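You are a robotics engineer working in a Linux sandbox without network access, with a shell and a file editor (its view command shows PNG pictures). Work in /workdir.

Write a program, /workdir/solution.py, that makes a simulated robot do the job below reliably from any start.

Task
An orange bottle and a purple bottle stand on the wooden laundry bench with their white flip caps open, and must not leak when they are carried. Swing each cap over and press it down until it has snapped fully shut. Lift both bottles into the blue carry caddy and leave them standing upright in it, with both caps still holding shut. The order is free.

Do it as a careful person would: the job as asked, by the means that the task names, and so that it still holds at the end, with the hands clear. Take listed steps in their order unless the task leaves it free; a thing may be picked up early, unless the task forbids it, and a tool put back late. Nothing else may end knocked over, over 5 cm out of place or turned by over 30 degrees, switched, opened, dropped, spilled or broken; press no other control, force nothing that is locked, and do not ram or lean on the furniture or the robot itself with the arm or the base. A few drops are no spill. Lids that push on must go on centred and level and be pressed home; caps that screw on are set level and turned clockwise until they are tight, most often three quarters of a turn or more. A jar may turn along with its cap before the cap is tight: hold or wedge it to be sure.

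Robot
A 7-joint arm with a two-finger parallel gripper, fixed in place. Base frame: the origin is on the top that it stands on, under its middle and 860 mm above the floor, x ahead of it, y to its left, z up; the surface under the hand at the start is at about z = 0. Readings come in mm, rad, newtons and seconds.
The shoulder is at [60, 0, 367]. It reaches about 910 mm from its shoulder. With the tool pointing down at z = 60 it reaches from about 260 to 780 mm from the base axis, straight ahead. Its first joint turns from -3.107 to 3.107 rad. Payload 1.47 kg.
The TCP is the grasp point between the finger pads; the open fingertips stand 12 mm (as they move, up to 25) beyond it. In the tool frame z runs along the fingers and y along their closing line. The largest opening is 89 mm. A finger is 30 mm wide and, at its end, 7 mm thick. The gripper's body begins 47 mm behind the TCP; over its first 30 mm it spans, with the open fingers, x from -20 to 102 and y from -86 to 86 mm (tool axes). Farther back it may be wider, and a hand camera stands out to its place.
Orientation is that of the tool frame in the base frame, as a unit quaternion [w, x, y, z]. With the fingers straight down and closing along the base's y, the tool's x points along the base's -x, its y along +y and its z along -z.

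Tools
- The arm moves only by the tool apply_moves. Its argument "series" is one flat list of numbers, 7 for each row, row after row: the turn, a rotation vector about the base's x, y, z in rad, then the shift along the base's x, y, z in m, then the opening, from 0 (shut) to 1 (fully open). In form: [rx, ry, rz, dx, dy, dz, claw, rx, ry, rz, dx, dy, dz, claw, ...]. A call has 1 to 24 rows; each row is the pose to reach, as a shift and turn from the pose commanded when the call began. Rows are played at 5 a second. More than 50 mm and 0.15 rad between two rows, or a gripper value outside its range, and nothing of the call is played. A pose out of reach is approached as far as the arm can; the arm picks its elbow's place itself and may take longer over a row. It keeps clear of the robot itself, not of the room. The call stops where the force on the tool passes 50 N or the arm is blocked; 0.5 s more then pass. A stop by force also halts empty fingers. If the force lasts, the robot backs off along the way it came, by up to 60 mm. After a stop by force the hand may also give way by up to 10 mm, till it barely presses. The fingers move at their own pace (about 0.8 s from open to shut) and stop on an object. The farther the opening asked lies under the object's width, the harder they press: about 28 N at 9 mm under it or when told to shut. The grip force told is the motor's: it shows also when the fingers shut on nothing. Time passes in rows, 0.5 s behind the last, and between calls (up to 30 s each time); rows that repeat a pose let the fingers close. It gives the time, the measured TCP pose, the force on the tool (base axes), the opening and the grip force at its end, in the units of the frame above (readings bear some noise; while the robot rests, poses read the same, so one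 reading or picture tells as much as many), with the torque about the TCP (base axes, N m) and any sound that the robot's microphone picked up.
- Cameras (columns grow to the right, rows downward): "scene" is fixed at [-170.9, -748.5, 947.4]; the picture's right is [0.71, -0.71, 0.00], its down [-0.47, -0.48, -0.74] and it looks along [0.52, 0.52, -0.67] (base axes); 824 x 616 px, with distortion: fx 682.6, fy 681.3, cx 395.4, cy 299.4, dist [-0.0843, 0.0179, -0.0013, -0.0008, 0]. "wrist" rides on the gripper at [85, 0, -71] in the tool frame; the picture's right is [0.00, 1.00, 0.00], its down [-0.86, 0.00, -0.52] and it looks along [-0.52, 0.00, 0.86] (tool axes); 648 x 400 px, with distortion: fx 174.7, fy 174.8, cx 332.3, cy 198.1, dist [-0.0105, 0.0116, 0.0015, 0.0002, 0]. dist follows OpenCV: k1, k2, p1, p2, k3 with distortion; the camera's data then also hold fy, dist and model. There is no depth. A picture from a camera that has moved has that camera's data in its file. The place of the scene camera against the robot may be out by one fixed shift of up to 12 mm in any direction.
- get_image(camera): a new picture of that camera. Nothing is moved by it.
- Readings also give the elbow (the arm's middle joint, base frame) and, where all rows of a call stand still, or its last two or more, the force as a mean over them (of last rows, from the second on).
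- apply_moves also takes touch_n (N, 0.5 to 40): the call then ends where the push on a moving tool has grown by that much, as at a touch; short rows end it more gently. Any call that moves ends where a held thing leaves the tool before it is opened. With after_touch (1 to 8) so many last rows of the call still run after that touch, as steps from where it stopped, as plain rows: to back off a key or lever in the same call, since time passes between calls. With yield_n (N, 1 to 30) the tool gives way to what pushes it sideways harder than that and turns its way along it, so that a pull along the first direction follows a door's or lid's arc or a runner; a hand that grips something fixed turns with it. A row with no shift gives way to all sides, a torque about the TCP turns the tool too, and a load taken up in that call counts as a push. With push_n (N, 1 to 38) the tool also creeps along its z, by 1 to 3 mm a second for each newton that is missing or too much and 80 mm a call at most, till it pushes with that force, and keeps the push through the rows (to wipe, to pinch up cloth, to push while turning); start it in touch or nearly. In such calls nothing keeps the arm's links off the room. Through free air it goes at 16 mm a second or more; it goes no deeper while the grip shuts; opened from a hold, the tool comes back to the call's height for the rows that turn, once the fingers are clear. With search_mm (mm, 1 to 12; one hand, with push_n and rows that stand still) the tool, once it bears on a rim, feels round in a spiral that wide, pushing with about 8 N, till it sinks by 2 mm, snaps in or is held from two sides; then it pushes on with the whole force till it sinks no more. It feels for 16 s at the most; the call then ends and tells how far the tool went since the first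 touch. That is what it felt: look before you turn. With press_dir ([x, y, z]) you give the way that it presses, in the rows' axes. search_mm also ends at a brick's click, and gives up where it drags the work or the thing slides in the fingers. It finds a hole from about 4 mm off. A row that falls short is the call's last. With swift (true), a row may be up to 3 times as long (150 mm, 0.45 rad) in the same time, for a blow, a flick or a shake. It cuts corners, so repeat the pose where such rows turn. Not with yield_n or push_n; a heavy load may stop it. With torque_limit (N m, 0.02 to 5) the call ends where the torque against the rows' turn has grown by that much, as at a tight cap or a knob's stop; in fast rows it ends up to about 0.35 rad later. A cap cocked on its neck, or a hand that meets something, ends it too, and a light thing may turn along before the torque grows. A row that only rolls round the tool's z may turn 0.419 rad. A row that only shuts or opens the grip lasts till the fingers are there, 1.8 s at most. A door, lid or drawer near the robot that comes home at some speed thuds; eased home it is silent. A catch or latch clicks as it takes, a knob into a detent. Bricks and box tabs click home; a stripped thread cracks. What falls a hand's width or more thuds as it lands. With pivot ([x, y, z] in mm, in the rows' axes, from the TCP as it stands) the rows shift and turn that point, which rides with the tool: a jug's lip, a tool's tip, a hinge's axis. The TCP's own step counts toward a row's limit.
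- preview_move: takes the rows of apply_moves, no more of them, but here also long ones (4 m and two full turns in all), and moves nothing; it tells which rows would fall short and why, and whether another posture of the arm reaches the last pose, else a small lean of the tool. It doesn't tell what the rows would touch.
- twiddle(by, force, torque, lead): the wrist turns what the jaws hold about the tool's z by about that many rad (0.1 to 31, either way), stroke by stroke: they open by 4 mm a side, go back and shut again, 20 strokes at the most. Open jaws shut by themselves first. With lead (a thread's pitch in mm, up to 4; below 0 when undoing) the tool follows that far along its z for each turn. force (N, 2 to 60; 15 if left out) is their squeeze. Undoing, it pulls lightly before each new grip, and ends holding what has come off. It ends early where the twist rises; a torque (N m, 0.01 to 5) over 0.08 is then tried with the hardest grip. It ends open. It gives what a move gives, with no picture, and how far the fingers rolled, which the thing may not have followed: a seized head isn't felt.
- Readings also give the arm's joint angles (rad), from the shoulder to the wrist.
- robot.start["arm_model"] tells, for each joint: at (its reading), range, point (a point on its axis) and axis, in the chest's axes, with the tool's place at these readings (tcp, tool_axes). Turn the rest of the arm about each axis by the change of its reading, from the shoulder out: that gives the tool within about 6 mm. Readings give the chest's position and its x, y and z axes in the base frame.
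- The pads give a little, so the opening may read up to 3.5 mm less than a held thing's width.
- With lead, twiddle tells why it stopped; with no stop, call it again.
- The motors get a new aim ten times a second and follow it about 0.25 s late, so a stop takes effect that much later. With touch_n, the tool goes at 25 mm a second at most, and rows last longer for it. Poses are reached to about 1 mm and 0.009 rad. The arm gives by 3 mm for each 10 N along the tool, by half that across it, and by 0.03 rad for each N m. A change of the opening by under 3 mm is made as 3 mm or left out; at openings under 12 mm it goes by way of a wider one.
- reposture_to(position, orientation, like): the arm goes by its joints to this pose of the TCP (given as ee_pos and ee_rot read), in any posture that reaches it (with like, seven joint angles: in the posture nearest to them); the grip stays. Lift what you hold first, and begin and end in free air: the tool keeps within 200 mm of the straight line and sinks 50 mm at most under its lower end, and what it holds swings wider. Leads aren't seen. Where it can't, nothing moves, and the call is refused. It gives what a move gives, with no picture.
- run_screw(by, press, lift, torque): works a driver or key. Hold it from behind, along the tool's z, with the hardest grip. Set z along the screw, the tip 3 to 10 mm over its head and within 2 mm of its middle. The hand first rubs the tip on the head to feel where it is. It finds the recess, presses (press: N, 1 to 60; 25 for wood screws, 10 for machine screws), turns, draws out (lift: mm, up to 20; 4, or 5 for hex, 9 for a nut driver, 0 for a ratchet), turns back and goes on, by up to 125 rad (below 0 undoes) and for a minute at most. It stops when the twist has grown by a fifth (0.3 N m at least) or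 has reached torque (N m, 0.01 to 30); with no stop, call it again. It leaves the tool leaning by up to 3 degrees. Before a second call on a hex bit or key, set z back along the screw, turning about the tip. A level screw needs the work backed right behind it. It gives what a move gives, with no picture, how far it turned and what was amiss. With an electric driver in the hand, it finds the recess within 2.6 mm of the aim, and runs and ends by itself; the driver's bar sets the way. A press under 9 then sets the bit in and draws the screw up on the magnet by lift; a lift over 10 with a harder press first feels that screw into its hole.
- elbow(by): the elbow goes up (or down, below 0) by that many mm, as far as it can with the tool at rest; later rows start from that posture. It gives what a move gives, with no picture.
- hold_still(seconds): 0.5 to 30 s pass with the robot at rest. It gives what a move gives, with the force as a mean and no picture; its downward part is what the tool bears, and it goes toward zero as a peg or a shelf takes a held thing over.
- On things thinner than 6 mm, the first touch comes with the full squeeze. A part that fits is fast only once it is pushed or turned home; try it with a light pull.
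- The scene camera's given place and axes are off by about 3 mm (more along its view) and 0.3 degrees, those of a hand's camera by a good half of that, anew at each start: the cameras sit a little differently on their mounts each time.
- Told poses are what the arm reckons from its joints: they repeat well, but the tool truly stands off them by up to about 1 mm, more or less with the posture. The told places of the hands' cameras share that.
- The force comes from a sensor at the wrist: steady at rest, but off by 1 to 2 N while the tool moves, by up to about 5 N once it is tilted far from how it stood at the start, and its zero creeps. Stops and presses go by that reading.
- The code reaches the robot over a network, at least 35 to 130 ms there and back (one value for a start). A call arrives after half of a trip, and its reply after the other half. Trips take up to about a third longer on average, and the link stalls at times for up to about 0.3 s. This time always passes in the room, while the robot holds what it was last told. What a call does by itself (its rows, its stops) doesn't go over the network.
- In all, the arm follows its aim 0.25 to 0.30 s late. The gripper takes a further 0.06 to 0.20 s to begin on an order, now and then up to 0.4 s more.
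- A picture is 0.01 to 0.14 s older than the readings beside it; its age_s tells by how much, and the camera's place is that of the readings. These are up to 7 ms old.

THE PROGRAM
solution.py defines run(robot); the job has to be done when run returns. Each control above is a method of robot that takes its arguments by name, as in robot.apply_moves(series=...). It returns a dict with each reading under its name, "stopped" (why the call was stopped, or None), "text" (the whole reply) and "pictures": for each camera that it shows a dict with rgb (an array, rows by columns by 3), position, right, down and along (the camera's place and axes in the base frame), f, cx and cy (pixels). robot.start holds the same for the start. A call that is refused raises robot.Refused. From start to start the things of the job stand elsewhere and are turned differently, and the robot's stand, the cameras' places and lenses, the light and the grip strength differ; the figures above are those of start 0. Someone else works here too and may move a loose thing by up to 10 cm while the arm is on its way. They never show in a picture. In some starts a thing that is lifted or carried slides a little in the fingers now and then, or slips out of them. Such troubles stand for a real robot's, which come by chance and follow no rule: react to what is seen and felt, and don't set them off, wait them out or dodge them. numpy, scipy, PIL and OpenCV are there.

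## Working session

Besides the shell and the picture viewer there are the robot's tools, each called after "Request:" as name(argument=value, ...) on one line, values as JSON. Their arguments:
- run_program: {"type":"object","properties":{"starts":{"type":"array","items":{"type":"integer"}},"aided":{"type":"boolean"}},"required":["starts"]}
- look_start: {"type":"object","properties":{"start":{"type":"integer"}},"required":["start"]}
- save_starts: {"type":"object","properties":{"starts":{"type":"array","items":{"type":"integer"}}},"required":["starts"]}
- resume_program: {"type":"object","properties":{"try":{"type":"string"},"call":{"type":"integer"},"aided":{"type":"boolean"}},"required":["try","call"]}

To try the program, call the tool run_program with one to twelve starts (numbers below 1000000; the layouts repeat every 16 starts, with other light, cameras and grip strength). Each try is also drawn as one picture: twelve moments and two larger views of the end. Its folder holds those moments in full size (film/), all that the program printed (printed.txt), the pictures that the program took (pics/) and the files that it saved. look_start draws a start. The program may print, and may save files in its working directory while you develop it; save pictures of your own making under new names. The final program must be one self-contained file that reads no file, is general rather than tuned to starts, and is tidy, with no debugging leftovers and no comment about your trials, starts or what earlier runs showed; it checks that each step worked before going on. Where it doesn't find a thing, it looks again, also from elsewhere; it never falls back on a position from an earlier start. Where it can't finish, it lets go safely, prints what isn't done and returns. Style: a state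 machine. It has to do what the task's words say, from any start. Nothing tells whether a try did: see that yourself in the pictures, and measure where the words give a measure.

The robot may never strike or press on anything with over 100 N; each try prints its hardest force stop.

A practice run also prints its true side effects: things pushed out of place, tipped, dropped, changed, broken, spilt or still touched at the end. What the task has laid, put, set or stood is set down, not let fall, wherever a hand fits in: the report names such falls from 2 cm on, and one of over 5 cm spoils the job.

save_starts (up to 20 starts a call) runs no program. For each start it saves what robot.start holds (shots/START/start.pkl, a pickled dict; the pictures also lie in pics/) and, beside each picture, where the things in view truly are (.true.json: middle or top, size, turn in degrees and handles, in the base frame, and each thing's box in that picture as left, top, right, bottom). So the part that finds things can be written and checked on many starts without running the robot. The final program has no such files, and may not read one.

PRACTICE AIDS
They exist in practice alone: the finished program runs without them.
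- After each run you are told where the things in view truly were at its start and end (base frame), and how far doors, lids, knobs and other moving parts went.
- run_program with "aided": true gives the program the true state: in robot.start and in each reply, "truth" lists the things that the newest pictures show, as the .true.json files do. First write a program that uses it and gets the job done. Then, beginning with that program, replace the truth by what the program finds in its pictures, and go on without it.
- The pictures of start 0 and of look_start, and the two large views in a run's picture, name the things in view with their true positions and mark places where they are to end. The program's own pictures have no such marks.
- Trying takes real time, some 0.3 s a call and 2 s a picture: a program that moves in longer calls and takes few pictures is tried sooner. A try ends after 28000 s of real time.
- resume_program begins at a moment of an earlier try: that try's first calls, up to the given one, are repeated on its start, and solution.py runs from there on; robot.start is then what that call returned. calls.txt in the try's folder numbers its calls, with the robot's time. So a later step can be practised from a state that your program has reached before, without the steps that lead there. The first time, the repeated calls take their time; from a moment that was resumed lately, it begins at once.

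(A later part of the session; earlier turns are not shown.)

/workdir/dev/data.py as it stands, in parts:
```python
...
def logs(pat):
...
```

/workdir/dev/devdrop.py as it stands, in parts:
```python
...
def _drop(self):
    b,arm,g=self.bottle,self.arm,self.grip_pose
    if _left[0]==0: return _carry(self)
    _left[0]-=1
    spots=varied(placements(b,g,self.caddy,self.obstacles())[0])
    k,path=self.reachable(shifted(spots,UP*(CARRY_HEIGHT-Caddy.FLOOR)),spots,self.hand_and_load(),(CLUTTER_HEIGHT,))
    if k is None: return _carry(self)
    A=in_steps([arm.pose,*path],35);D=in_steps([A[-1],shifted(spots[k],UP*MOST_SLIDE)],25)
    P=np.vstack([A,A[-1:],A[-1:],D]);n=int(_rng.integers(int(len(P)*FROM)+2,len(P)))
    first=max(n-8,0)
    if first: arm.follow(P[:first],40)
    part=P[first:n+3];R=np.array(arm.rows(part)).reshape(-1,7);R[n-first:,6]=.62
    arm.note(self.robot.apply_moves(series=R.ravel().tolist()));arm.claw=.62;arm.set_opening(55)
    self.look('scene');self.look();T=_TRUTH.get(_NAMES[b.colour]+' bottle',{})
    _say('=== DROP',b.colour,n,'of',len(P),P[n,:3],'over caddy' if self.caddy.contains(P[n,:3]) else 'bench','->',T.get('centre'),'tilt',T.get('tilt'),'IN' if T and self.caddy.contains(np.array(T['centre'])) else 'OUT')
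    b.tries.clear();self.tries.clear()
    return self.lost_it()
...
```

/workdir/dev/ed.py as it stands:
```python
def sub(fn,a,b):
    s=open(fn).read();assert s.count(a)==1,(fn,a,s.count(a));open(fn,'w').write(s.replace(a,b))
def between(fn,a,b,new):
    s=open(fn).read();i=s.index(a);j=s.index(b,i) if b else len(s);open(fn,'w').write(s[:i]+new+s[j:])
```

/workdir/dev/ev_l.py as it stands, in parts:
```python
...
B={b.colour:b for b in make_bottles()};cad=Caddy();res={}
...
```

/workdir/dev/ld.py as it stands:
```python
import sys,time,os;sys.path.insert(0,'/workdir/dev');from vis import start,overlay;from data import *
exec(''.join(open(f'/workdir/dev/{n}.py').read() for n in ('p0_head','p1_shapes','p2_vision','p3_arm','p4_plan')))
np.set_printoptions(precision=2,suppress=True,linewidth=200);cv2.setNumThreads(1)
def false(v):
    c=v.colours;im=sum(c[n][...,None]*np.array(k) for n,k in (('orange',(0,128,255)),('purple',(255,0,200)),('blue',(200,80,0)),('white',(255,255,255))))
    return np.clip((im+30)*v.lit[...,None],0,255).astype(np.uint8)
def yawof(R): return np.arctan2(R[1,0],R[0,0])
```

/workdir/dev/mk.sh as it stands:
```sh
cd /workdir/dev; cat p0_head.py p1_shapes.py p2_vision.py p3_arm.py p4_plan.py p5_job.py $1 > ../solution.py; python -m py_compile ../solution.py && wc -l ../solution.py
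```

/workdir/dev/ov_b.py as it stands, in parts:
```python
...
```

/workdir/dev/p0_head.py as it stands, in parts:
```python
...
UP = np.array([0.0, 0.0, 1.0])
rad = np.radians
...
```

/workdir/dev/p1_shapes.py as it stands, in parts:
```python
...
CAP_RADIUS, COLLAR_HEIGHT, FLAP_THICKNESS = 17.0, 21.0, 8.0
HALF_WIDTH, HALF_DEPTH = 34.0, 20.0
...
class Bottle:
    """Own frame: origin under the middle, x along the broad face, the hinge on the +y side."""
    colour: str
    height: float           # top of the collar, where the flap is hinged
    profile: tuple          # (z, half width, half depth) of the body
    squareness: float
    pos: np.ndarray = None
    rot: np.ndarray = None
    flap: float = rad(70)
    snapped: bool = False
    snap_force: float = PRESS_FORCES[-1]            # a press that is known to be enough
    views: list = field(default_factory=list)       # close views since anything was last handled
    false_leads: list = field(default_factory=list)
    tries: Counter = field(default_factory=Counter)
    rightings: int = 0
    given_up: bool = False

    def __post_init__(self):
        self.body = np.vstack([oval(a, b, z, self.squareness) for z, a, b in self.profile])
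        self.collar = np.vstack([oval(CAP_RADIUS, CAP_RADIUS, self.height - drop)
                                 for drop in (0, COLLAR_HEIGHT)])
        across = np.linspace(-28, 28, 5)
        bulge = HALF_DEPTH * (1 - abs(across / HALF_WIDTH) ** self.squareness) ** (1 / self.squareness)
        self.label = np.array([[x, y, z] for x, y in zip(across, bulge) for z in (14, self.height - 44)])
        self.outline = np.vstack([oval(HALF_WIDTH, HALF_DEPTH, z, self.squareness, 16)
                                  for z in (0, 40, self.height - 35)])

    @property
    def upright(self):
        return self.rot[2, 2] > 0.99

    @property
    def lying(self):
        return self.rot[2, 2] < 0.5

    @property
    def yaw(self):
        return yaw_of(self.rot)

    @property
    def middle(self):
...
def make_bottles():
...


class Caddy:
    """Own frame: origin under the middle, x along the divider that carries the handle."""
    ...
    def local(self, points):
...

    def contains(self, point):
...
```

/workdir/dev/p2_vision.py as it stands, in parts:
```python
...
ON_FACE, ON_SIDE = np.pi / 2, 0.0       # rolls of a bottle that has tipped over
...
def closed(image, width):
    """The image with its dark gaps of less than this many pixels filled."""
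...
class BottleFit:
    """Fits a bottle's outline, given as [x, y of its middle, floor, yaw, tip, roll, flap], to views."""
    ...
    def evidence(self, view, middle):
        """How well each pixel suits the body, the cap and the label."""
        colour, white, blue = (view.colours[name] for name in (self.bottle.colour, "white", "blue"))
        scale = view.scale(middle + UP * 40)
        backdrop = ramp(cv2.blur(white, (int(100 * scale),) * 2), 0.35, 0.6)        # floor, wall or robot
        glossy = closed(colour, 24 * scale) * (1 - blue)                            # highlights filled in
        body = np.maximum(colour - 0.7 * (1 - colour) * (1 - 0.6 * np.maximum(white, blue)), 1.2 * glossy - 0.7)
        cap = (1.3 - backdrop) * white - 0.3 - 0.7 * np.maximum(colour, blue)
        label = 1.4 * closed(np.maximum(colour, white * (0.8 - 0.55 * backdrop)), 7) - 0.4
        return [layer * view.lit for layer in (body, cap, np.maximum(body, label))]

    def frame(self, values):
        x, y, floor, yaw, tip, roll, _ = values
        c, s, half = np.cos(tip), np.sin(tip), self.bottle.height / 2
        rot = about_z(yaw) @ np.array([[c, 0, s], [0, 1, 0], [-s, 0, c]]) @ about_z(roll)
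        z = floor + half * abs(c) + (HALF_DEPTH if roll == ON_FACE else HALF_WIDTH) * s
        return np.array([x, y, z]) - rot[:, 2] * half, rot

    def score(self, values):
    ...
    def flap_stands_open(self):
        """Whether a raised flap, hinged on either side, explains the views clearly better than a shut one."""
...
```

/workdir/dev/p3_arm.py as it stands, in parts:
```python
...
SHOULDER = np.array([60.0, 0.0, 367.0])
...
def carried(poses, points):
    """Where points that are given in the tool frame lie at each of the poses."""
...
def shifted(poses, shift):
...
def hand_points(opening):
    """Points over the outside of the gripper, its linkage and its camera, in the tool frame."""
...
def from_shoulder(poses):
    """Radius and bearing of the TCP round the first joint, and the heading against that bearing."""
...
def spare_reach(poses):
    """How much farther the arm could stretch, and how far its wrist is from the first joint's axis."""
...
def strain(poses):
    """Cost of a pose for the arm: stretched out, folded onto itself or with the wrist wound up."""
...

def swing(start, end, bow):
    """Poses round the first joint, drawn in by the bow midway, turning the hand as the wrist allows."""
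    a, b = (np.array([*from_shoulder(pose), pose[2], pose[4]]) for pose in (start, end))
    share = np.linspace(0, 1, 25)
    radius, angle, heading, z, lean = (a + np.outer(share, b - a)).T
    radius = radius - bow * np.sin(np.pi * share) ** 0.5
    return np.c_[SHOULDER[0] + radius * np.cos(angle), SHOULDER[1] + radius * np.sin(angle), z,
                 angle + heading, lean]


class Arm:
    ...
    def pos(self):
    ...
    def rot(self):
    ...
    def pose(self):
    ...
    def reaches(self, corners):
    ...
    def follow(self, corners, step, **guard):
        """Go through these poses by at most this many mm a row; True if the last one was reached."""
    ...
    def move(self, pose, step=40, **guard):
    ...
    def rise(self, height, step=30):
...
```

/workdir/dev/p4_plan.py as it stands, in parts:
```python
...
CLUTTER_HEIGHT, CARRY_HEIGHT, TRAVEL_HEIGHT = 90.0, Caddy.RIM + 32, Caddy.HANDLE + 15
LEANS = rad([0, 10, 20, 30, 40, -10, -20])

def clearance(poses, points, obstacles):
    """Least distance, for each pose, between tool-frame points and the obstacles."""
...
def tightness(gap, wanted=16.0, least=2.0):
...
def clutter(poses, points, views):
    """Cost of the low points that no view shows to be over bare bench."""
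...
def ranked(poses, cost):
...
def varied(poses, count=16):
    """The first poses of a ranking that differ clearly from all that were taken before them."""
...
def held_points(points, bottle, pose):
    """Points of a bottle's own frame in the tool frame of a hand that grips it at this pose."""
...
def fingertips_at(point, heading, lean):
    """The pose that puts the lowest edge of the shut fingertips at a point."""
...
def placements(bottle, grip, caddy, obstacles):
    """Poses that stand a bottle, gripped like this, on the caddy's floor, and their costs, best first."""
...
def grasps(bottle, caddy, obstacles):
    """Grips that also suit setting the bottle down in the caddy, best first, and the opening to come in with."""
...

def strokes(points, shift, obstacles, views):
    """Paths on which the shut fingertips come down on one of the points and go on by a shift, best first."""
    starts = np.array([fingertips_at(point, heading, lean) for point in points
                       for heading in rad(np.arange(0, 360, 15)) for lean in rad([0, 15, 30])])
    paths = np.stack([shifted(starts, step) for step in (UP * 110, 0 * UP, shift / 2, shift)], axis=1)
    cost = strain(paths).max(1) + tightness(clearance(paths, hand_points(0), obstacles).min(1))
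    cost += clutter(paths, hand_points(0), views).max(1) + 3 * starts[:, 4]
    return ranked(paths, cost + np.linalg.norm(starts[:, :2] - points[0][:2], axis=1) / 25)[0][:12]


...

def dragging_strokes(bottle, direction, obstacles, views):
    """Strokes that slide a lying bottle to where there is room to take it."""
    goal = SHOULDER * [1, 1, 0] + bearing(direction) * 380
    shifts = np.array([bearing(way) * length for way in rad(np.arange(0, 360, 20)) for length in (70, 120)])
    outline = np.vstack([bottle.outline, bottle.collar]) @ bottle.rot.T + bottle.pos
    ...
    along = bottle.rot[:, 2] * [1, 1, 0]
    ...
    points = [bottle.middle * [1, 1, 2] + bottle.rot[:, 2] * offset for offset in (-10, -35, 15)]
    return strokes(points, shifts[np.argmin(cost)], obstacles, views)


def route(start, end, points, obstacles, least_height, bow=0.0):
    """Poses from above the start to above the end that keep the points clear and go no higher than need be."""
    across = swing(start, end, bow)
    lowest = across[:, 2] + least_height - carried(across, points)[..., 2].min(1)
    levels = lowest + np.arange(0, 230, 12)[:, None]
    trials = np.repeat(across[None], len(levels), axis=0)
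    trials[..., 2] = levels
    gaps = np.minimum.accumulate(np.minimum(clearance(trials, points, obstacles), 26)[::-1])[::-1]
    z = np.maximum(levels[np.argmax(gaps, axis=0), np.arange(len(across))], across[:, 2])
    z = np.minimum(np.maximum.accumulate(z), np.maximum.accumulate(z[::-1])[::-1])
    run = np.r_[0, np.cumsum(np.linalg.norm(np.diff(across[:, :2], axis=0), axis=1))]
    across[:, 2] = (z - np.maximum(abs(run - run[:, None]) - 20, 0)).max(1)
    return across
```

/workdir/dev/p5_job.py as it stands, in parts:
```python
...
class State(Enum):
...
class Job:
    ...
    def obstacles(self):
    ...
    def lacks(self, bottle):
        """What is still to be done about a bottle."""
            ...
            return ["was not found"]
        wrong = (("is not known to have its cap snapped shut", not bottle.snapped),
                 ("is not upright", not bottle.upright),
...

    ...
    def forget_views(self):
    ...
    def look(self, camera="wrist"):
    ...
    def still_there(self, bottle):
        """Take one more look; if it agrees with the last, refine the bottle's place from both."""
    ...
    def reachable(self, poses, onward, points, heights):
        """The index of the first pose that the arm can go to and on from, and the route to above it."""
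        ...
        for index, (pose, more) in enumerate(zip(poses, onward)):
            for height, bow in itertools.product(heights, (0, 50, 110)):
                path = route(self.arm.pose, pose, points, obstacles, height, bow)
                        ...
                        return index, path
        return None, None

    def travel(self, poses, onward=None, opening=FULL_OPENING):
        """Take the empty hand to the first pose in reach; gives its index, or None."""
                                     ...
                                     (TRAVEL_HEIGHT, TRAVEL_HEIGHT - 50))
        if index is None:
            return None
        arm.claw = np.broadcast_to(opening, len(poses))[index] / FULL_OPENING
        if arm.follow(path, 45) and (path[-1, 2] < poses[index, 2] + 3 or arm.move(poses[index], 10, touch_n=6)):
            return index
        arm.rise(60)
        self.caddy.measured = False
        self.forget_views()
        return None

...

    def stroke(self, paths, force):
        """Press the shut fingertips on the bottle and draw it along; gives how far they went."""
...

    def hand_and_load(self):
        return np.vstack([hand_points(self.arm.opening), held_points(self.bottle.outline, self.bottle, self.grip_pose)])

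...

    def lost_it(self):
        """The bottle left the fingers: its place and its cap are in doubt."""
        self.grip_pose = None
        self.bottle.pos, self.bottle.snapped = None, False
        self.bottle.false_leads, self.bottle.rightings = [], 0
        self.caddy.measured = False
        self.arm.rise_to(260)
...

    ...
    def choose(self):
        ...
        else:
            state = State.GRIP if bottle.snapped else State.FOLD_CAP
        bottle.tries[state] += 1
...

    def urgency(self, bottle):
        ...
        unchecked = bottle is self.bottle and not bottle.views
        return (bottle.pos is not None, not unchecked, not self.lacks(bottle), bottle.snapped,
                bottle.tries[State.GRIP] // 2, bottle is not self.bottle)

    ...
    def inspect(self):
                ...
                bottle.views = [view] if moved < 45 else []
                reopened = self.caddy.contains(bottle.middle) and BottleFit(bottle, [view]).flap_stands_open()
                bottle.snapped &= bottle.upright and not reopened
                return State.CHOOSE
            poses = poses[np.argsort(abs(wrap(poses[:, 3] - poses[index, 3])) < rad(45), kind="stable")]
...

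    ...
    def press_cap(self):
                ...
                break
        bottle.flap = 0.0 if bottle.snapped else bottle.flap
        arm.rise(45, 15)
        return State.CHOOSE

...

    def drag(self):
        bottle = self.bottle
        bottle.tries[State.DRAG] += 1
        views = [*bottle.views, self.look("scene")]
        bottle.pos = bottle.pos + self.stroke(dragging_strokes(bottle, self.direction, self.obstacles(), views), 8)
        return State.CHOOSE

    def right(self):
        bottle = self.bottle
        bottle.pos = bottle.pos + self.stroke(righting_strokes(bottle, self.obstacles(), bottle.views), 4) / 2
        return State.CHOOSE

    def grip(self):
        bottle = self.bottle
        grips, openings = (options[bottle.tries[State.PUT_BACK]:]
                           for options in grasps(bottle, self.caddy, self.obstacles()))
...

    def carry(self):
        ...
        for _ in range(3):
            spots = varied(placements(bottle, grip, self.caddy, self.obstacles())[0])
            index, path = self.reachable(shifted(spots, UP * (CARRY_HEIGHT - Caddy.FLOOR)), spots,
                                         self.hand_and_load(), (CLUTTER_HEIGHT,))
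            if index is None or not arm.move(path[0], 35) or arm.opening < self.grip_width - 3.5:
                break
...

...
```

View /tmp/w.png

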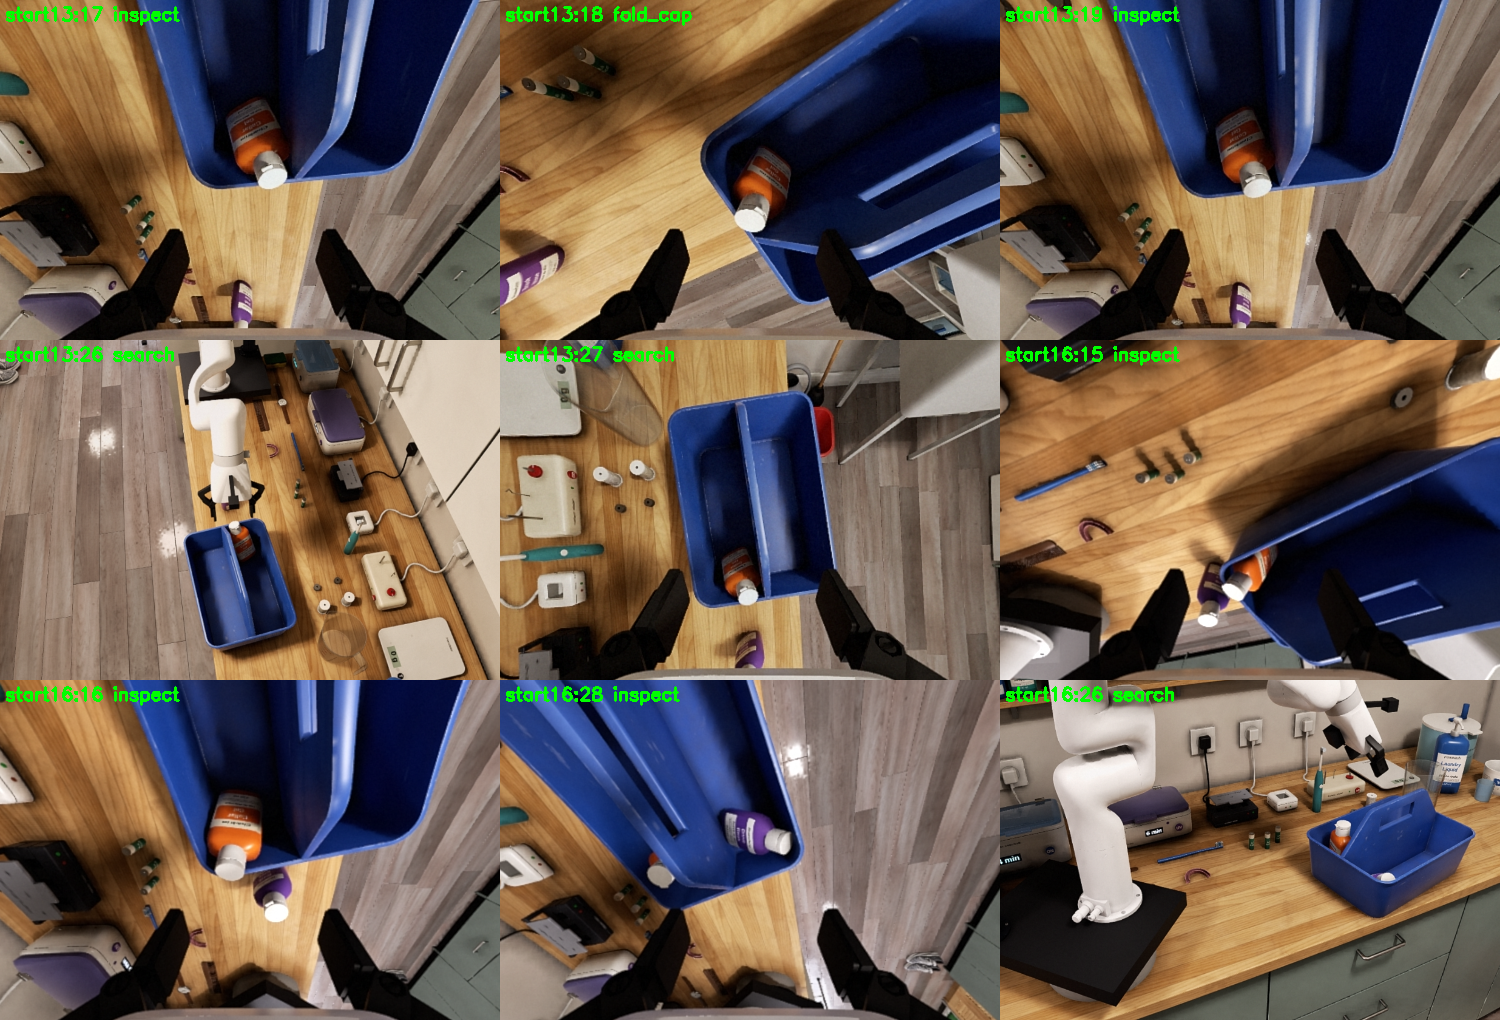

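```bash
cd /workdir/dev; export OPENBLAS_NUM_THREADS=1; python ev_l.py '015* 016*' | grep -v "^016_start1[01] .*False.*axerr [0-5] " | cut -c1-170; python ov_b.py 016_start13:17 016_start13:18 016_start13:19 016_start16:15 016_start16:16 016_start16:28
```

```text
015_start5 6 ('C', 'orange', np.False_) ratio 1.21 match 0.74 0.70 tip 19 true 21 axerr 5 gap -4 [-1.12  1.19  1.55] 0.3
016_start10 15 ('C', 'orange', np.False_) ratio 1.37 match 0.32 0.66 tip 28 true 31 axerr 9 gap -4 [ 1.22 -1.48  3.41] 0.3
016_start13 17 ('C', 'orange', np.False_) ratio 1.03 match 0.69 0.46 tip 25 true 27 axerr 1 gap -5 [-1.6   0.5   1.95] 0.3
016_start13 19 ('C', 'orange', np.False_) ratio 0.99 match 0.58 0.50 tip 25 true 27 axerr 22 gap -6 [ 4.47 -2.62  7.9 ] 0.3
016_start16 15 ('C', 'orange', np.False_) ratio 1.49 match 0.26 0.52 tip 28 true 27 axerr 28 gap -9 [9.3  1.73 6.69] 0.3
016_start16 16 ('C', 'orange', np.False_) ratio 1.18 match 0.64 0.68 tip 22 true 27 axerr 5 gap -3 [-1.04 -1.14  4.03] 0.3
016_start16 28 ('C', 'purple', np.False_) ratio 2.06 match 0.17 0.84 tip 44 true 48 axerr 4 gap -1 [0.37 0.69 6.36] 0.3
016_start16 29 ('C', 'purple', np.False_) ratio 2.56 match 0.33 0.85 tip 46 true 48 axerr 2 gap -3 [0.15 1.58 4.56] 0.3
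016_start16 30 ('C', 'purple', np.False_) ratio 2.48 match 0.38 0.85 tip 46 true 48 axerr 3 gap -3 [-0.32  2.06  3.63] 0.3
016_start16 31 ('C', 'purple', np.False_) ratio 2.46 match 0.38 0.87 tip 46 true 48 axerr 2 gap -4 [0.57 1.56 4.56] 0.3
016_start16 32 ('C', 'purple', np.False_) ratio 2.66 match 0.32 0.87 tip 45 true 48 axerr 3 gap -3 [1.4  0.42 5.47] 0.3
016_start16 33 ('C', 'purple', np.False_) ratio 2.49 match 0.35 0.88 tip 44 true 48 axerr 4 gap -2 [1.12 0.69 6.36] 0.3
016_start9 16 ('C', 'orange', np.False_) ratio 1.03 match 0.64 0.52 tip 22 true 22 axerr 1 gap 2 [1.17 0.85 0.65] 0.3
('B', 'orange', np.True_) 6 [0.58 0.6  0.67 0.67]
('B', 'purple', np.True_) 17 [0.5  0.63 0.8  0.82]
('C', 'orange', np.False_) 7 [0.99 1.18 1.42 1.49]
('C', 'orange', np.True_) 17 [0.64 0.73 0.78 0.84]
('C', 'purple', np.False_) 6 [2.06 2.49 2.61 2.66]
('C', 'purple', np.True_) 10 [0.78 0.83 0.87 0.9 ]
```

View /tmp/w.png

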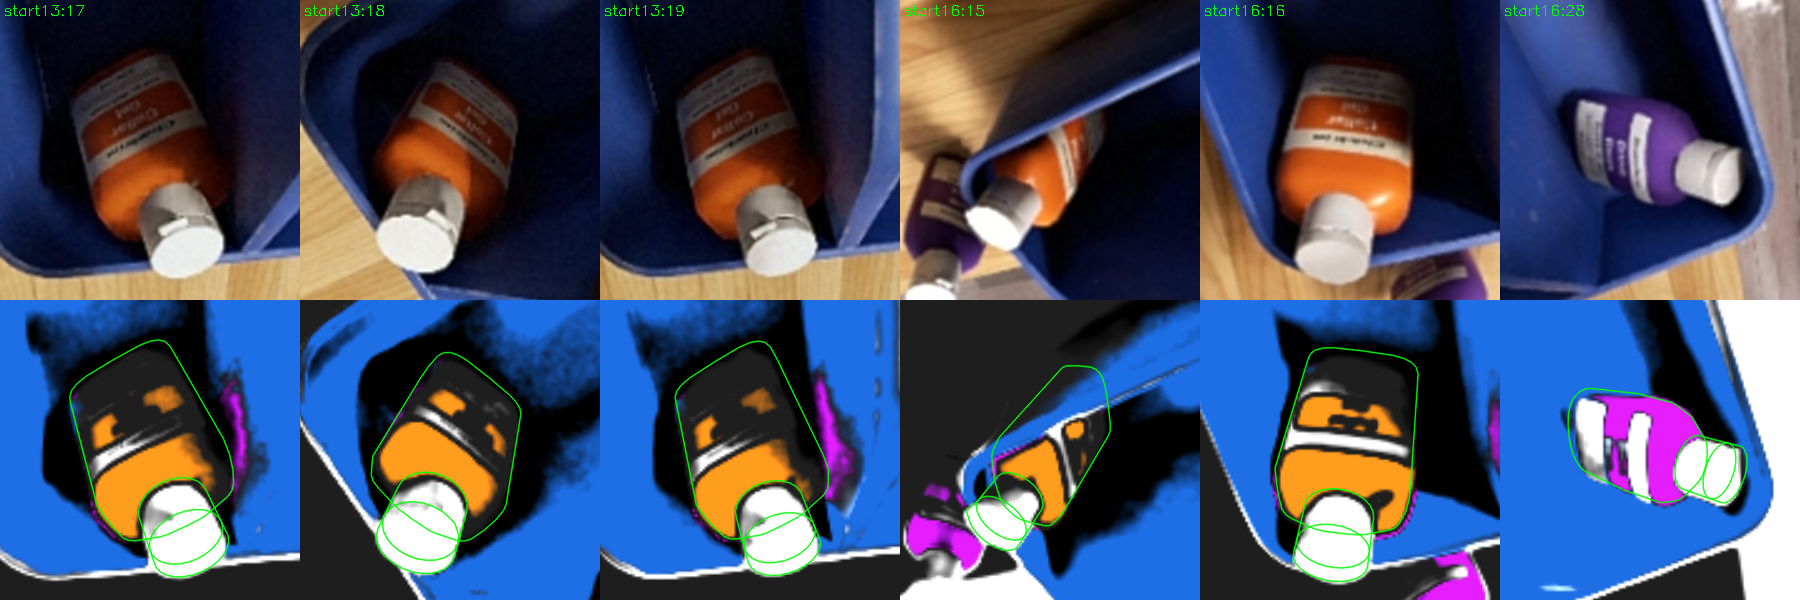

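```bash
cd /workdir/dev; export OPENBLAS_NUM_THREADS=1; python - <<'E'
from ed import *
# vision
sub('p2_vision.py','''        body = np.maximum(colour - 0.7 * (1 - colour) * (1 - 0.6 * np.maximum(white, blue)), 1.2 * glossy - 0.7)
''','''        shaded = closed(blue * view.lit, 130 * scale) * (1 - np.max(list(view.colours.values()), axis=0))
        body = np.max([colour - 0.7 * (1 - colour) * (1 - 0.6 * np.maximum(white, blue)),
                       1.2 * glossy - 0.7, 1.2 * shaded - 0.7], axis=0)
''')
sub('p2_vision.py','''        z = floor + half * abs(c) + (HALF_DEPTH if roll == ON_FACE else HALF_WIDTH) * s
        return np.array([x, y, z]) - rot[:, 2] * half, rot
''','''        return np.array([x - half * rot[0, 2], y - half * rot[1, 2], floor - (self.bottle.body @ rot[2]).min()]), rot
''')
# shaken instead of unsnapped
sub('p1_shapes.py',"    snapped: bool = False\n","    snapped: bool = False\n    shaken: bool = False                            # fallen since its cap was last pressed\n")
sub('p1_shapes.py','''    @property
    def yaw(self):''','''    @property
    def sealed(self):
        return self.snapped and not self.shaken

    @property
    def yaw(self):''')
sub('p5_job.py','''snapped shut", not bottle.snapped),''','''snapped shut", not bottle.sealed),''')
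sub('p5_job.py',"State.GRIP if bottle.snapped else State.FOLD_CAP","State.GRIP if bottle.sealed else State.FOLD_CAP")
sub('p5_job.py',"not self.lacks(bottle), bottle.snapped,","not self.lacks(bottle), bottle.sealed,")
between('p5_job.py',"    def lost_it(self):","        self.caddy.measured = False\n        self.arm.rise_to",'''    def lost_it(self):
        """The bottle left the fingers: look for it below the hand first, and doubt its cap."""
        bottle, self.grip_pose = self.bottle, None
        bottle.pos, bottle.rot = self.arm.pos * [1, 1, 0], np.eye(3)
        bottle.shaken, bottle.rightings = True, 0
''')
sub('p5_job.py','''            if index is None:
                return State.CHOOSE
            view = self.look()
            sightings''','''            if index is None:
                break
            view = self.look()
            sightings''')
sub('p5_job.py','''                reopened = self.caddy.contains(bottle.middle) and BottleFit(bottle, [view]).flap_stands_open()
                bottle.snapped &= bottle.upright and not reopened
''','''                bottle.shaken |= not bottle.upright
                in_doubt = bottle.upright and (bottle.shaken or self.caddy.contains(bottle.middle))
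                if bottle.snapped and bottle.views and in_doubt and BottleFit(bottle, [view]).flap_stands_open():
                    bottle.snapped, bottle.views = False, []
''')
sub('p5_job.py','''        bottle.flap = 0.0 if bottle.snapped else bottle.flap
''','''        if bottle.snapped:
            bottle.flap, bottle.shaken = 0.0, False
''')
# strokes
between('p4_plan.py',"def strokes(","def dragging_strokes(",'''def strokes(points, shifts, obstacles, views):
    """Paths on which the shut fingertips come down on one of the points and go on by the shifts, best first."""
    starts = np.array([fingertips_at(point, heading, lean) for point in points
                       for heading in rad(np.arange(0, 360, 15)) for lean in rad([0, 15, 30])])
    paths = np.stack([shifted(starts, shift) for shift in (UP * 110, 0 * UP, *shifts)], axis=1)
    cost = strain(paths).max(1) + tightness(clearance(paths, hand_points(0), obstacles).min(1), least=-1)
    cost += clutter(paths, hand_points(0), views).max(1) + 3 * starts[:, 4]
    return ranked(paths, cost + np.linalg.norm(starts[:, :2] - points[0][:2], axis=1) / 25)[0][:12]


def righting_strokes(bottle, obstacles, views):
    """Strokes that swing a leaning bottle by its cap back over its base, from where it settles upright."""
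    axis = bottle.rot[:, 2]
    hinge = np.cross(axis, UP) / np.hypot(*axis[:2])
    uphill = np.cross(hinge, axis)
    crest = bottle.top + axis * FLAP_THICKNESS + uphill * CAP_RADIUS
    points = [crest - np.cross(hinge, UP) * back - 3 * UP for back in (10, 3, 17)]
    lever = points[0] - bottle.pos + uphill * HALF_DEPTH
    turns = np.linspace(0, np.arccos(axis[2]) - rad(6), 4)[1:]
    return strokes(points, Rotation.from_rotvec(np.outer(turns, hinge)).apply(lever) - lever, obstacles, views)


''')
sub('p4_plan.py',"    return strokes(points, shifts[np.argmin(cost)], obstacles, views)","    return strokes(points, np.outer((0.5, 1), shifts[np.argmin(cost)]), obstacles, views)")
between('p5_job.py',"    def stroke(self, paths, force):","    def hand_and_load",'''    def stroke(self, plan, force):
        """Press the shut fingertips on the bottle and draw it along; gives how far they went."""
        arm, shift = self.arm, np.zeros(3)
        for second_look in (True, False):
            paths = plan()
            index = self.travel(paths[:, 0], paths, opening=0)
            if index is None or second_look and not self.still_there(self.bottle):
                return shift
        self.forget_views()
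        on_top, *onward = paths[index, 1:]
        arm.move(shifted(on_top, -14 * UP), 10, touch_n=force / 2 + 1)
        if abs(arm.pos[2] - on_top[2]) < 13:
            arm.follow(arm.pose + onward - on_top, force, push_n=force, press_dir=[0, 0, -1])
            shift = (arm.pos - on_top[:3]) * [1, 1, 0]
        arm.rise(15, 5)
        arm.rise(95)
        return shift

''')
between('p5_job.py',"    def drag(self):","    def grip(self):",'''    def drag(self):
        bottle = self.bottle
        bottle.tries[State.DRAG] += 1
        views = [*bottle.views, self.look("scene")]
        shift = self.stroke(lambda: dragging_strokes(bottle, self.direction, self.obstacles(), views), 8)
        bottle.pos = bottle.pos + shift
        return State.CHOOSE

    def right(self):
        bottle = self.bottle
        shift = self.stroke(lambda: righting_strokes(bottle, self.obstacles(), bottle.views), 4)
        bottle.pos = bottle.pos + shift / 2
        return State.CHOOSE

''')
# route
between('p4_plan.py',"def route(",None,'''def route(start, end, points, obstacles, least_height, bow=0.0):
    """Poses from above the start to above the end that keep the points clear and go no higher than need be."""
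    across = swing(start, end, bow)
    run = np.r_[0, np.cumsum(np.linalg.norm(np.diff(across[:, :2], axis=0), axis=1))]
    at_start, at_end = np.maximum(clearance(np.array([start, end]), points, obstacles) - 4, 8)
    margin = np.minimum(np.minimum(at_start + run / 4, at_end + run[::-1] / 4), 24)
    lowest = across[:, 2] + least_height - carried(across, points)[..., 2].min(1)
    levels = lowest + np.arange(0, 230, 12)[:, None]
    trials = np.repeat(across[None], len(levels), axis=0)
    trials[..., 2] = levels
    gaps = np.minimum.accumulate(np.minimum(clearance(trials, points, obstacles), margin)[::-1])[::-1]
    z = np.maximum(levels[np.argmax(gaps, axis=0), np.arange(len(across))], across[:, 2])
    z = np.minimum(np.maximum.accumulate(z), np.maximum.accumulate(z[::-1])[::-1])
    across[:, 2] = (z - np.maximum(abs(run - run[:, None]) - 20, 0)).max(1)
    return across


def routes(start, end, points, obstacles, least_height):
    """The routes that the arm can follow, the lowest first unless it is a long way round."""
    options = []
    for bow in (0, 50, 110):
        path = route(start, end, points, obstacles, least_height, bow)
        spare, near = spare_reach(path[1:])
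        if spare.min() > 0 and (not bow or near.min() > 250):
            options.append((path[:, 2].max() + bow / 4, path))
    return [path for _, path in sorted(options, key=lambda option: option[0])]


''')
sub('p4_plan.py',"at_end + run[::-1] / 4)","at_end + (run[-1] - run) / 4)")
between('p5_job.py',"            for height, bow in itertools.product(heights, (0, 50, 110)):","        return None, None",'''            for height in heights:
                for path in routes(self.arm.pose, pose, points, obstacles, height):
                    if self.arm.reaches(np.vstack([path, pose, more])):
                        return index, path
''')
E
cat > ev_r.py <<'E'
exec(open('/workdir/dev/ld.py').read())
seen=set()
for d,L in logs(sys.argv[1]):
    o=d
    for c in ('orange','purple'):
        ls=[l for l in L if l['tag']=='grip' and l['who']==c]
        if not ls or 'est' not in ls[0]: continue
        l=ls[0];B={b.colour:b for b in make_bottles()};cad=Caddy();cad.pos,cad.rot=l['caddy']
        for k,b in B.items(): b.pos,b.rot,b.flap,b.snapped=l['est'][k][:4]
        b=B[c];ob=[Stand,cad]+[x for x in B.values() if x is not b and x.pos is not None]
        g=grasps(b,cad,ob)[0][0];sp=varied(placements(b,g,cad,ob)[0]);load=np.vstack([hand_points(40),held_points(b.outline,b,g)])
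        R=routes(g,shifted(sp[0],UP*(CARRY_HEIGHT-4)),load,ob,CLUTTER_HEIGHT)
        pk=[int(min([p[:,2].max() for p in routes(g,shifted(s,UP*(CARRY_HEIGHT-4)),load,ob,CLUTTER_HEIGHT)]+[999])-g[2]) for s in sp[:8]]
        o+=f' | {c[0]} lean {np.degrees(g[4]):.0f} spot {cad.local(sp[0,:3])[:2].round()} {pk}'
    print(o)
E
python ev_r.py '010* 016*'; python ev_l.py '015* 016*' | grep -v "^016_start16 [23].*False.*axerr [0-5] " | cut -c1-170
```

```text
010_start0 | o lean -20 spot [108. -57.] [162, 186, 162, 210, 162, 162, 198, 210] | p lean -10 spot [108.  64.] [198, 222, 198, 234, 222, 234, 210, 234]
010_start2 | o lean -20 spot [-108.   57.] [153, 153, 153, 153, 153, 153, 153, 198] | p lean -20 spot [-108.  -57.] [186, 186, 210, 210, 198, 234, 222, 162]
010_start23 | o lean -20 spot [-108.   57.] [153, 153, 210, 153, 153, 198, 198, 153] | p lean 30 spot [-108.  -57.] [210, 198, 234, 222, 174, 234, 153, 174]
010_start4 | o lean 10 spot [-108.   57.] [153, 153, 153, 153, 153, 153, 153, 153] | p lean 40 spot [12. 57.] [153, 153, 153, 153, 153, 153, 153, 153]
010_start5 | o lean -20 spot [-108.   64.] [153, 153, 222, 210, 153, 234, 210, 153]
010_start7 | o lean -20 spot [108. -57.] [153, 153, 210, 153, 153, 198, 198, 153] | p lean 30 spot [108.  57.] [210, 198, 234, 222, 174, 234, 153]
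016_start10 | o lean -20 spot [-108.   57.] [198, 162, 198, 222, 162, 162, 210, 162] | p lean -10 spot [-108.  -64.] [153, 153, 153, 153, 153, 153, 153, 153]
016_start11 | o lean 30 spot [-108.  -64.] [198, 222, 234, 153, 153, 198, 234, 198] | p lean 30 spot [ 96. -64.] [210, 210, 234, 234, 234, 198, 186, 234]
016_start13 | o lean 30 spot [-108.   64.] [210, 222, 186, 234, 210, 210, 234, 174] | p lean -20 spot [-108.  -57.] [210, 186, 198, 198]
016_start16 | o lean -20 spot [108. -57.] [162, 186, 162, 210, 162, 162, 198, 210] | p lean -10 spot [108.  64.] [198, 222, 198, 234, 222, 234, 210, 234]
016_start18 | o lean -20 spot [-108.   57.] [153, 153, 153, 153, 153, 153, 153, 198] | p lean -20 spot [108.  57.] [186, 186, 210, 210, 198, 234, 222, 162]
016_start9 | o lean -20 spot [-108.   57.] [222, 222, 234, 234, 234, 234, 234, 222] | p lean -20 spot [108.  57.] [153, 153, 153, 153, 153, 153, 153, 153]
015_start5 6 ('C', 'orange', np.False_) ratio 1.30 match 0.54 0.73 tip 27 true 21 axerr 6 gap -0 [-1.55  2.86 -3.93] 0.3
016_start10 15 ('C', 'orange', np.False_) ratio 1.51 match 0.22 0.66 tip 29 true 31 axerr 3 gap -4 [ 0.05 -1.06  0.79] 0.3
016_start13 17 ('C', 'orange', np.False_) ratio 1.46 match 0.30 0.71 tip 28 true 27 axerr 1 gap -6 [-3.23 -0.12 -1.35] 0.3
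016_start13 19 ('C', 'orange', np.False_) ratio 1.45 match 0.27 0.66 tip 28 true 27 axerr 2 gap -5 [-2.81 -0.47 -1.51] 0.3
016_start16 15 ('C', 'orange', np.False_) ratio 1.42 match 0.25 0.53 tip 31 true 27 axerr 15 gap -2 [-3.59 -0.3   3.39] 0.3
016_start16 16 ('C', 'orange', np.False_) ratio 1.41 match 0.45 0.77 tip 25 true 27 axerr 2 gap -3 [-2.62  0.42  0.9 ] 0.4
016_start9 16 ('C', 'orange', np.False_) ratio 1.34 match 0.41 0.76 tip 23 true 22 axerr 1 gap 1 [ 0.31  2.13 -0.92] 0.3
('B', 'orange', np.True_) 6 [0.59 0.62 0.66 0.67]
('B', 'purple', np.True_) 17 [0.53 0.63 0.8  0.83]
('C', 'orange', np.False_) 7 [1.3  1.42 1.48 1.51]
('C', 'orange', np.True_) 17 [0.7  0.79 0.83 0.9 ]
('C', 'purple', np.False_) 6 [2.07 2.48 2.6  2.66]
('C', 'purple', np.True_) 10 [0.78 0.81 0.88 0.88]
```

```bash
cd /workdir/dev; export OPENBLAS_NUM_THREADS=1; python - <<'E'
from ed import *
between('p3_arm.py',"def swing(start, end, bow):","    return np.c_[SHOULDER[0]",'''def swing(start, end, draw_in, reach_out):
    """Poses that draw in, go round the first joint while the hand turns as the wrist allows, and reach out."""
    a, b = (np.array([*from_shoulder(pose), pose[2], pose[4]]) for pose in (start, end))
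    near_a, near_b = a - [draw_in, 0, 0, 0, 0], b - [reach_out, 0, 0, 0, 0]
    radius, angle, heading, z, lean = np.vstack([np.linspace(a, near_a, draw_in // 20, endpoint=False),
                                                 np.linspace(near_a, near_b, 22, endpoint=False),
                                                 np.linspace(near_b, b, reach_out // 20, endpoint=False), b]).T
''')
between('p4_plan.py',"def route(",None,'''def route(start, end, points, obstacles, least_height, detour=(0, 0)):
    """Poses from above the start to above the end that keep the points clear and go no higher than need be."""
    across = swing(start, end, *detour)
    run = np.r_[0, np.cumsum(np.linalg.norm(np.diff(across[:, :2], axis=0), axis=1))]
    at_start, at_end = np.maximum(clearance(np.array([start, end]), points, obstacles) - 4, 8)
    margin = np.minimum(np.minimum(at_start + run / 8, at_end + (run[-1] - run) / 8), 24)
    lowest = across[:, 2] + least_height - carried(across, points)[..., 2].min(1)
    levels = lowest + np.arange(0, 230, 12)[:, None]
    trials = np.repeat(across[None], len(levels), axis=0)
    trials[..., 2] = levels
    gaps = np.minimum.accumulate(np.minimum(clearance(trials, points, obstacles), margin)[::-1])[::-1]
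    z = np.maximum(levels[np.argmax(gaps, axis=0), np.arange(len(across))], across[:, 2])
    z = np.minimum(np.maximum.accumulate(z), np.maximum.accumulate(z[::-1])[::-1])
    across[:, 2] = (z - np.maximum(abs(run - run[:, None]) - 20, 0)).max(1)
    return across


def effort(path):
    """Low routes are better, unless they are a long way round."""
    return path[:, 2].max() + np.linalg.norm(np.diff(path[:, :2], axis=0), axis=1).sum() / 8


def routes(start, end, points, obstacles, least_height):
    """The routes that lie within the arm's reach, best first."""
    options = []
    for detour in ((0, 0), (0, 120), (80, 120)):
        path = route(start, end, points, obstacles, least_height, detour)
        spare, near = spare_reach(path[1:])
        if spare.min() > 0 and near.min() > min(near[0], near[-1], 250) - 40:
            options.append(path)
    return sorted(options, key=effort)


def carry_spots(bottle, grip, start, load, caddy, obstacles):
    """Placements in the caddy, with those first that the load gets to on a low route."""
    spots = varied(placements(bottle, grip, caddy, obstacles)[0], 24)
    efforts = [min(map(effort, routes(start, end, load, obstacles, CLUTTER_HEIGHT)), default=1000)
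               for end in shifted(spots, OVER_THE_RIM)]
    return ranked(spots, np.array(efforts) + 3 * np.arange(len(spots)))[0]


''')
sub('p4_plan.py',"LEANS = rad(","OVER_THE_RIM = UP * (CARRY_HEIGHT - Caddy.FLOOR)\nLEANS = rad(")
sub('p4_plan.py',"if spare.min() > 0 and near.min() > min(near[0], near[-1], 250) - 40:","if spare.min() > 0 and (not any(detour) or near.min() > min(near[0], 250) - 5):")
between('p5_job.py',"            spots = varied(placements(","            if index is None or not arm.move(path[0]",'''            load = self.hand_and_load()
            spots = carry_spots(bottle, grip, arm.pose, load, self.caddy, self.obstacles())
            index, path = self.reachable(shifted(spots, OVER_THE_RIM), spots, load, (CLUTTER_HEIGHT,))
''')
sub('devdrop.py',"spots=varied(placements(b,g,self.caddy,self.obstacles())[0])","spots=carry_spots(b,g,arm.pose,self.hand_and_load(),self.caddy,self.obstacles())")
between('ev_r.py',"        g=grasps","    print(o)",'''        g=grasps(b,cad,ob)[0][0];load=np.vstack([hand_points(40),held_points(b.outline,b,g)]);t=time.time();sp=carry_spots(b,g,g,load,cad,ob);t=time.time()-t
        R=routes(g,shifted(sp[0],OVER_THE_RIM),load,ob,CLUTTER_HEIGHT)[0]
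        o+=f' | {c[0]} lean {np.degrees(g[4]):.0f} spot {cad.local(sp[0,:3])[:2].round()} peak {R[:,2].max()-g[2]:.0f} n {len(R)} gap {clearance(sp[0],load,ob):.0f} spare {spare_reach(R)[0].min():.0f} {t:.1f}s'
''')
E
python ev_r.py '010* 016*'; grep -n "swing(" *.py | grep -v "^p[34]_\|probe"
```

```text
010_start0 | o lean -20 spot [108. -57.] peak 162 n 29 gap 17 spare 121 1.2s | p lean -10 spot [120.  71.] peak 162 n 29 gap 10 spare 87 1.0s
010_start2 | o lean -20 spot [-108.   57.] peak 153 n 23 gap 16 spare 73 1.1s | p lean -20 spot [-108.  -64.] peak 153 n 29 gap 11 spare 41 0.9s
010_start23 | o lean -20 spot [-108.   57.] peak 153 n 23 gap 17 spare 29 0.4s | p lean 30 spot [-120.  -71.] peak 153 n 29 gap 3 spare 49 0.3s
010_start4 | o lean 10 spot [108.  57.] peak 153 n 23 gap 12 spare 43 0.7s | p lean 40 spot [12. 57.] peak 153 n 23 gap 16 spare 172 0.7s
010_start5 | o lean -20 spot [-108.   64.] peak 153 n 23 gap 13 spare 40 0.6s
010_start7 | o lean -20 spot [108. -57.] peak 153 n 23 gap 17 spare 32 0.4s | p lean 30 spot [120.  71.] peak 153 n 29 gap 3 spare 51 0.3s
016_start10 | o lean -20 spot [-108.  -57.] peak 162 n 23 gap 16 spare 50 0.8s | p lean -10 spot [-108.  -64.] peak 153 n 23 gap 11 spare 41 0.5s
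016_start11 | o lean 30 spot [-108.   64.] peak 153 n 23 gap 13 spare 89 0.7s | p lean 30 spot [108. -64.] peak 153 n 29 gap 5 spare 115 0.5s
016_start13 | o lean 30 spot [-108.   64.] peak 153 n 29 gap 13 spare 75 0.5s | p lean -20 spot [-120.  -71.] peak 162 n 29 gap 8 spare 17 0.2s
016_start16 | o lean -20 spot [108. -57.] peak 162 n 29 gap 17 spare 121 1.1s | p lean -10 spot [120.  71.] peak 162 n 29 gap 10 spare 88 1.0s
016_start18 | o lean -20 spot [-108.   57.] peak 153 n 23 gap 16 spare 72 1.1s | p lean -20 spot [108.  64.] peak 153 n 29 gap 11 spare 41 1.0s
016_start9 | o lean -20 spot [-108.  -57.] peak 162 n 23 gap 17 spare 92 1.1s | p lean -20 spot [108.  57.] peak 153 n 23 gap 18 spare 99 1.1s
```

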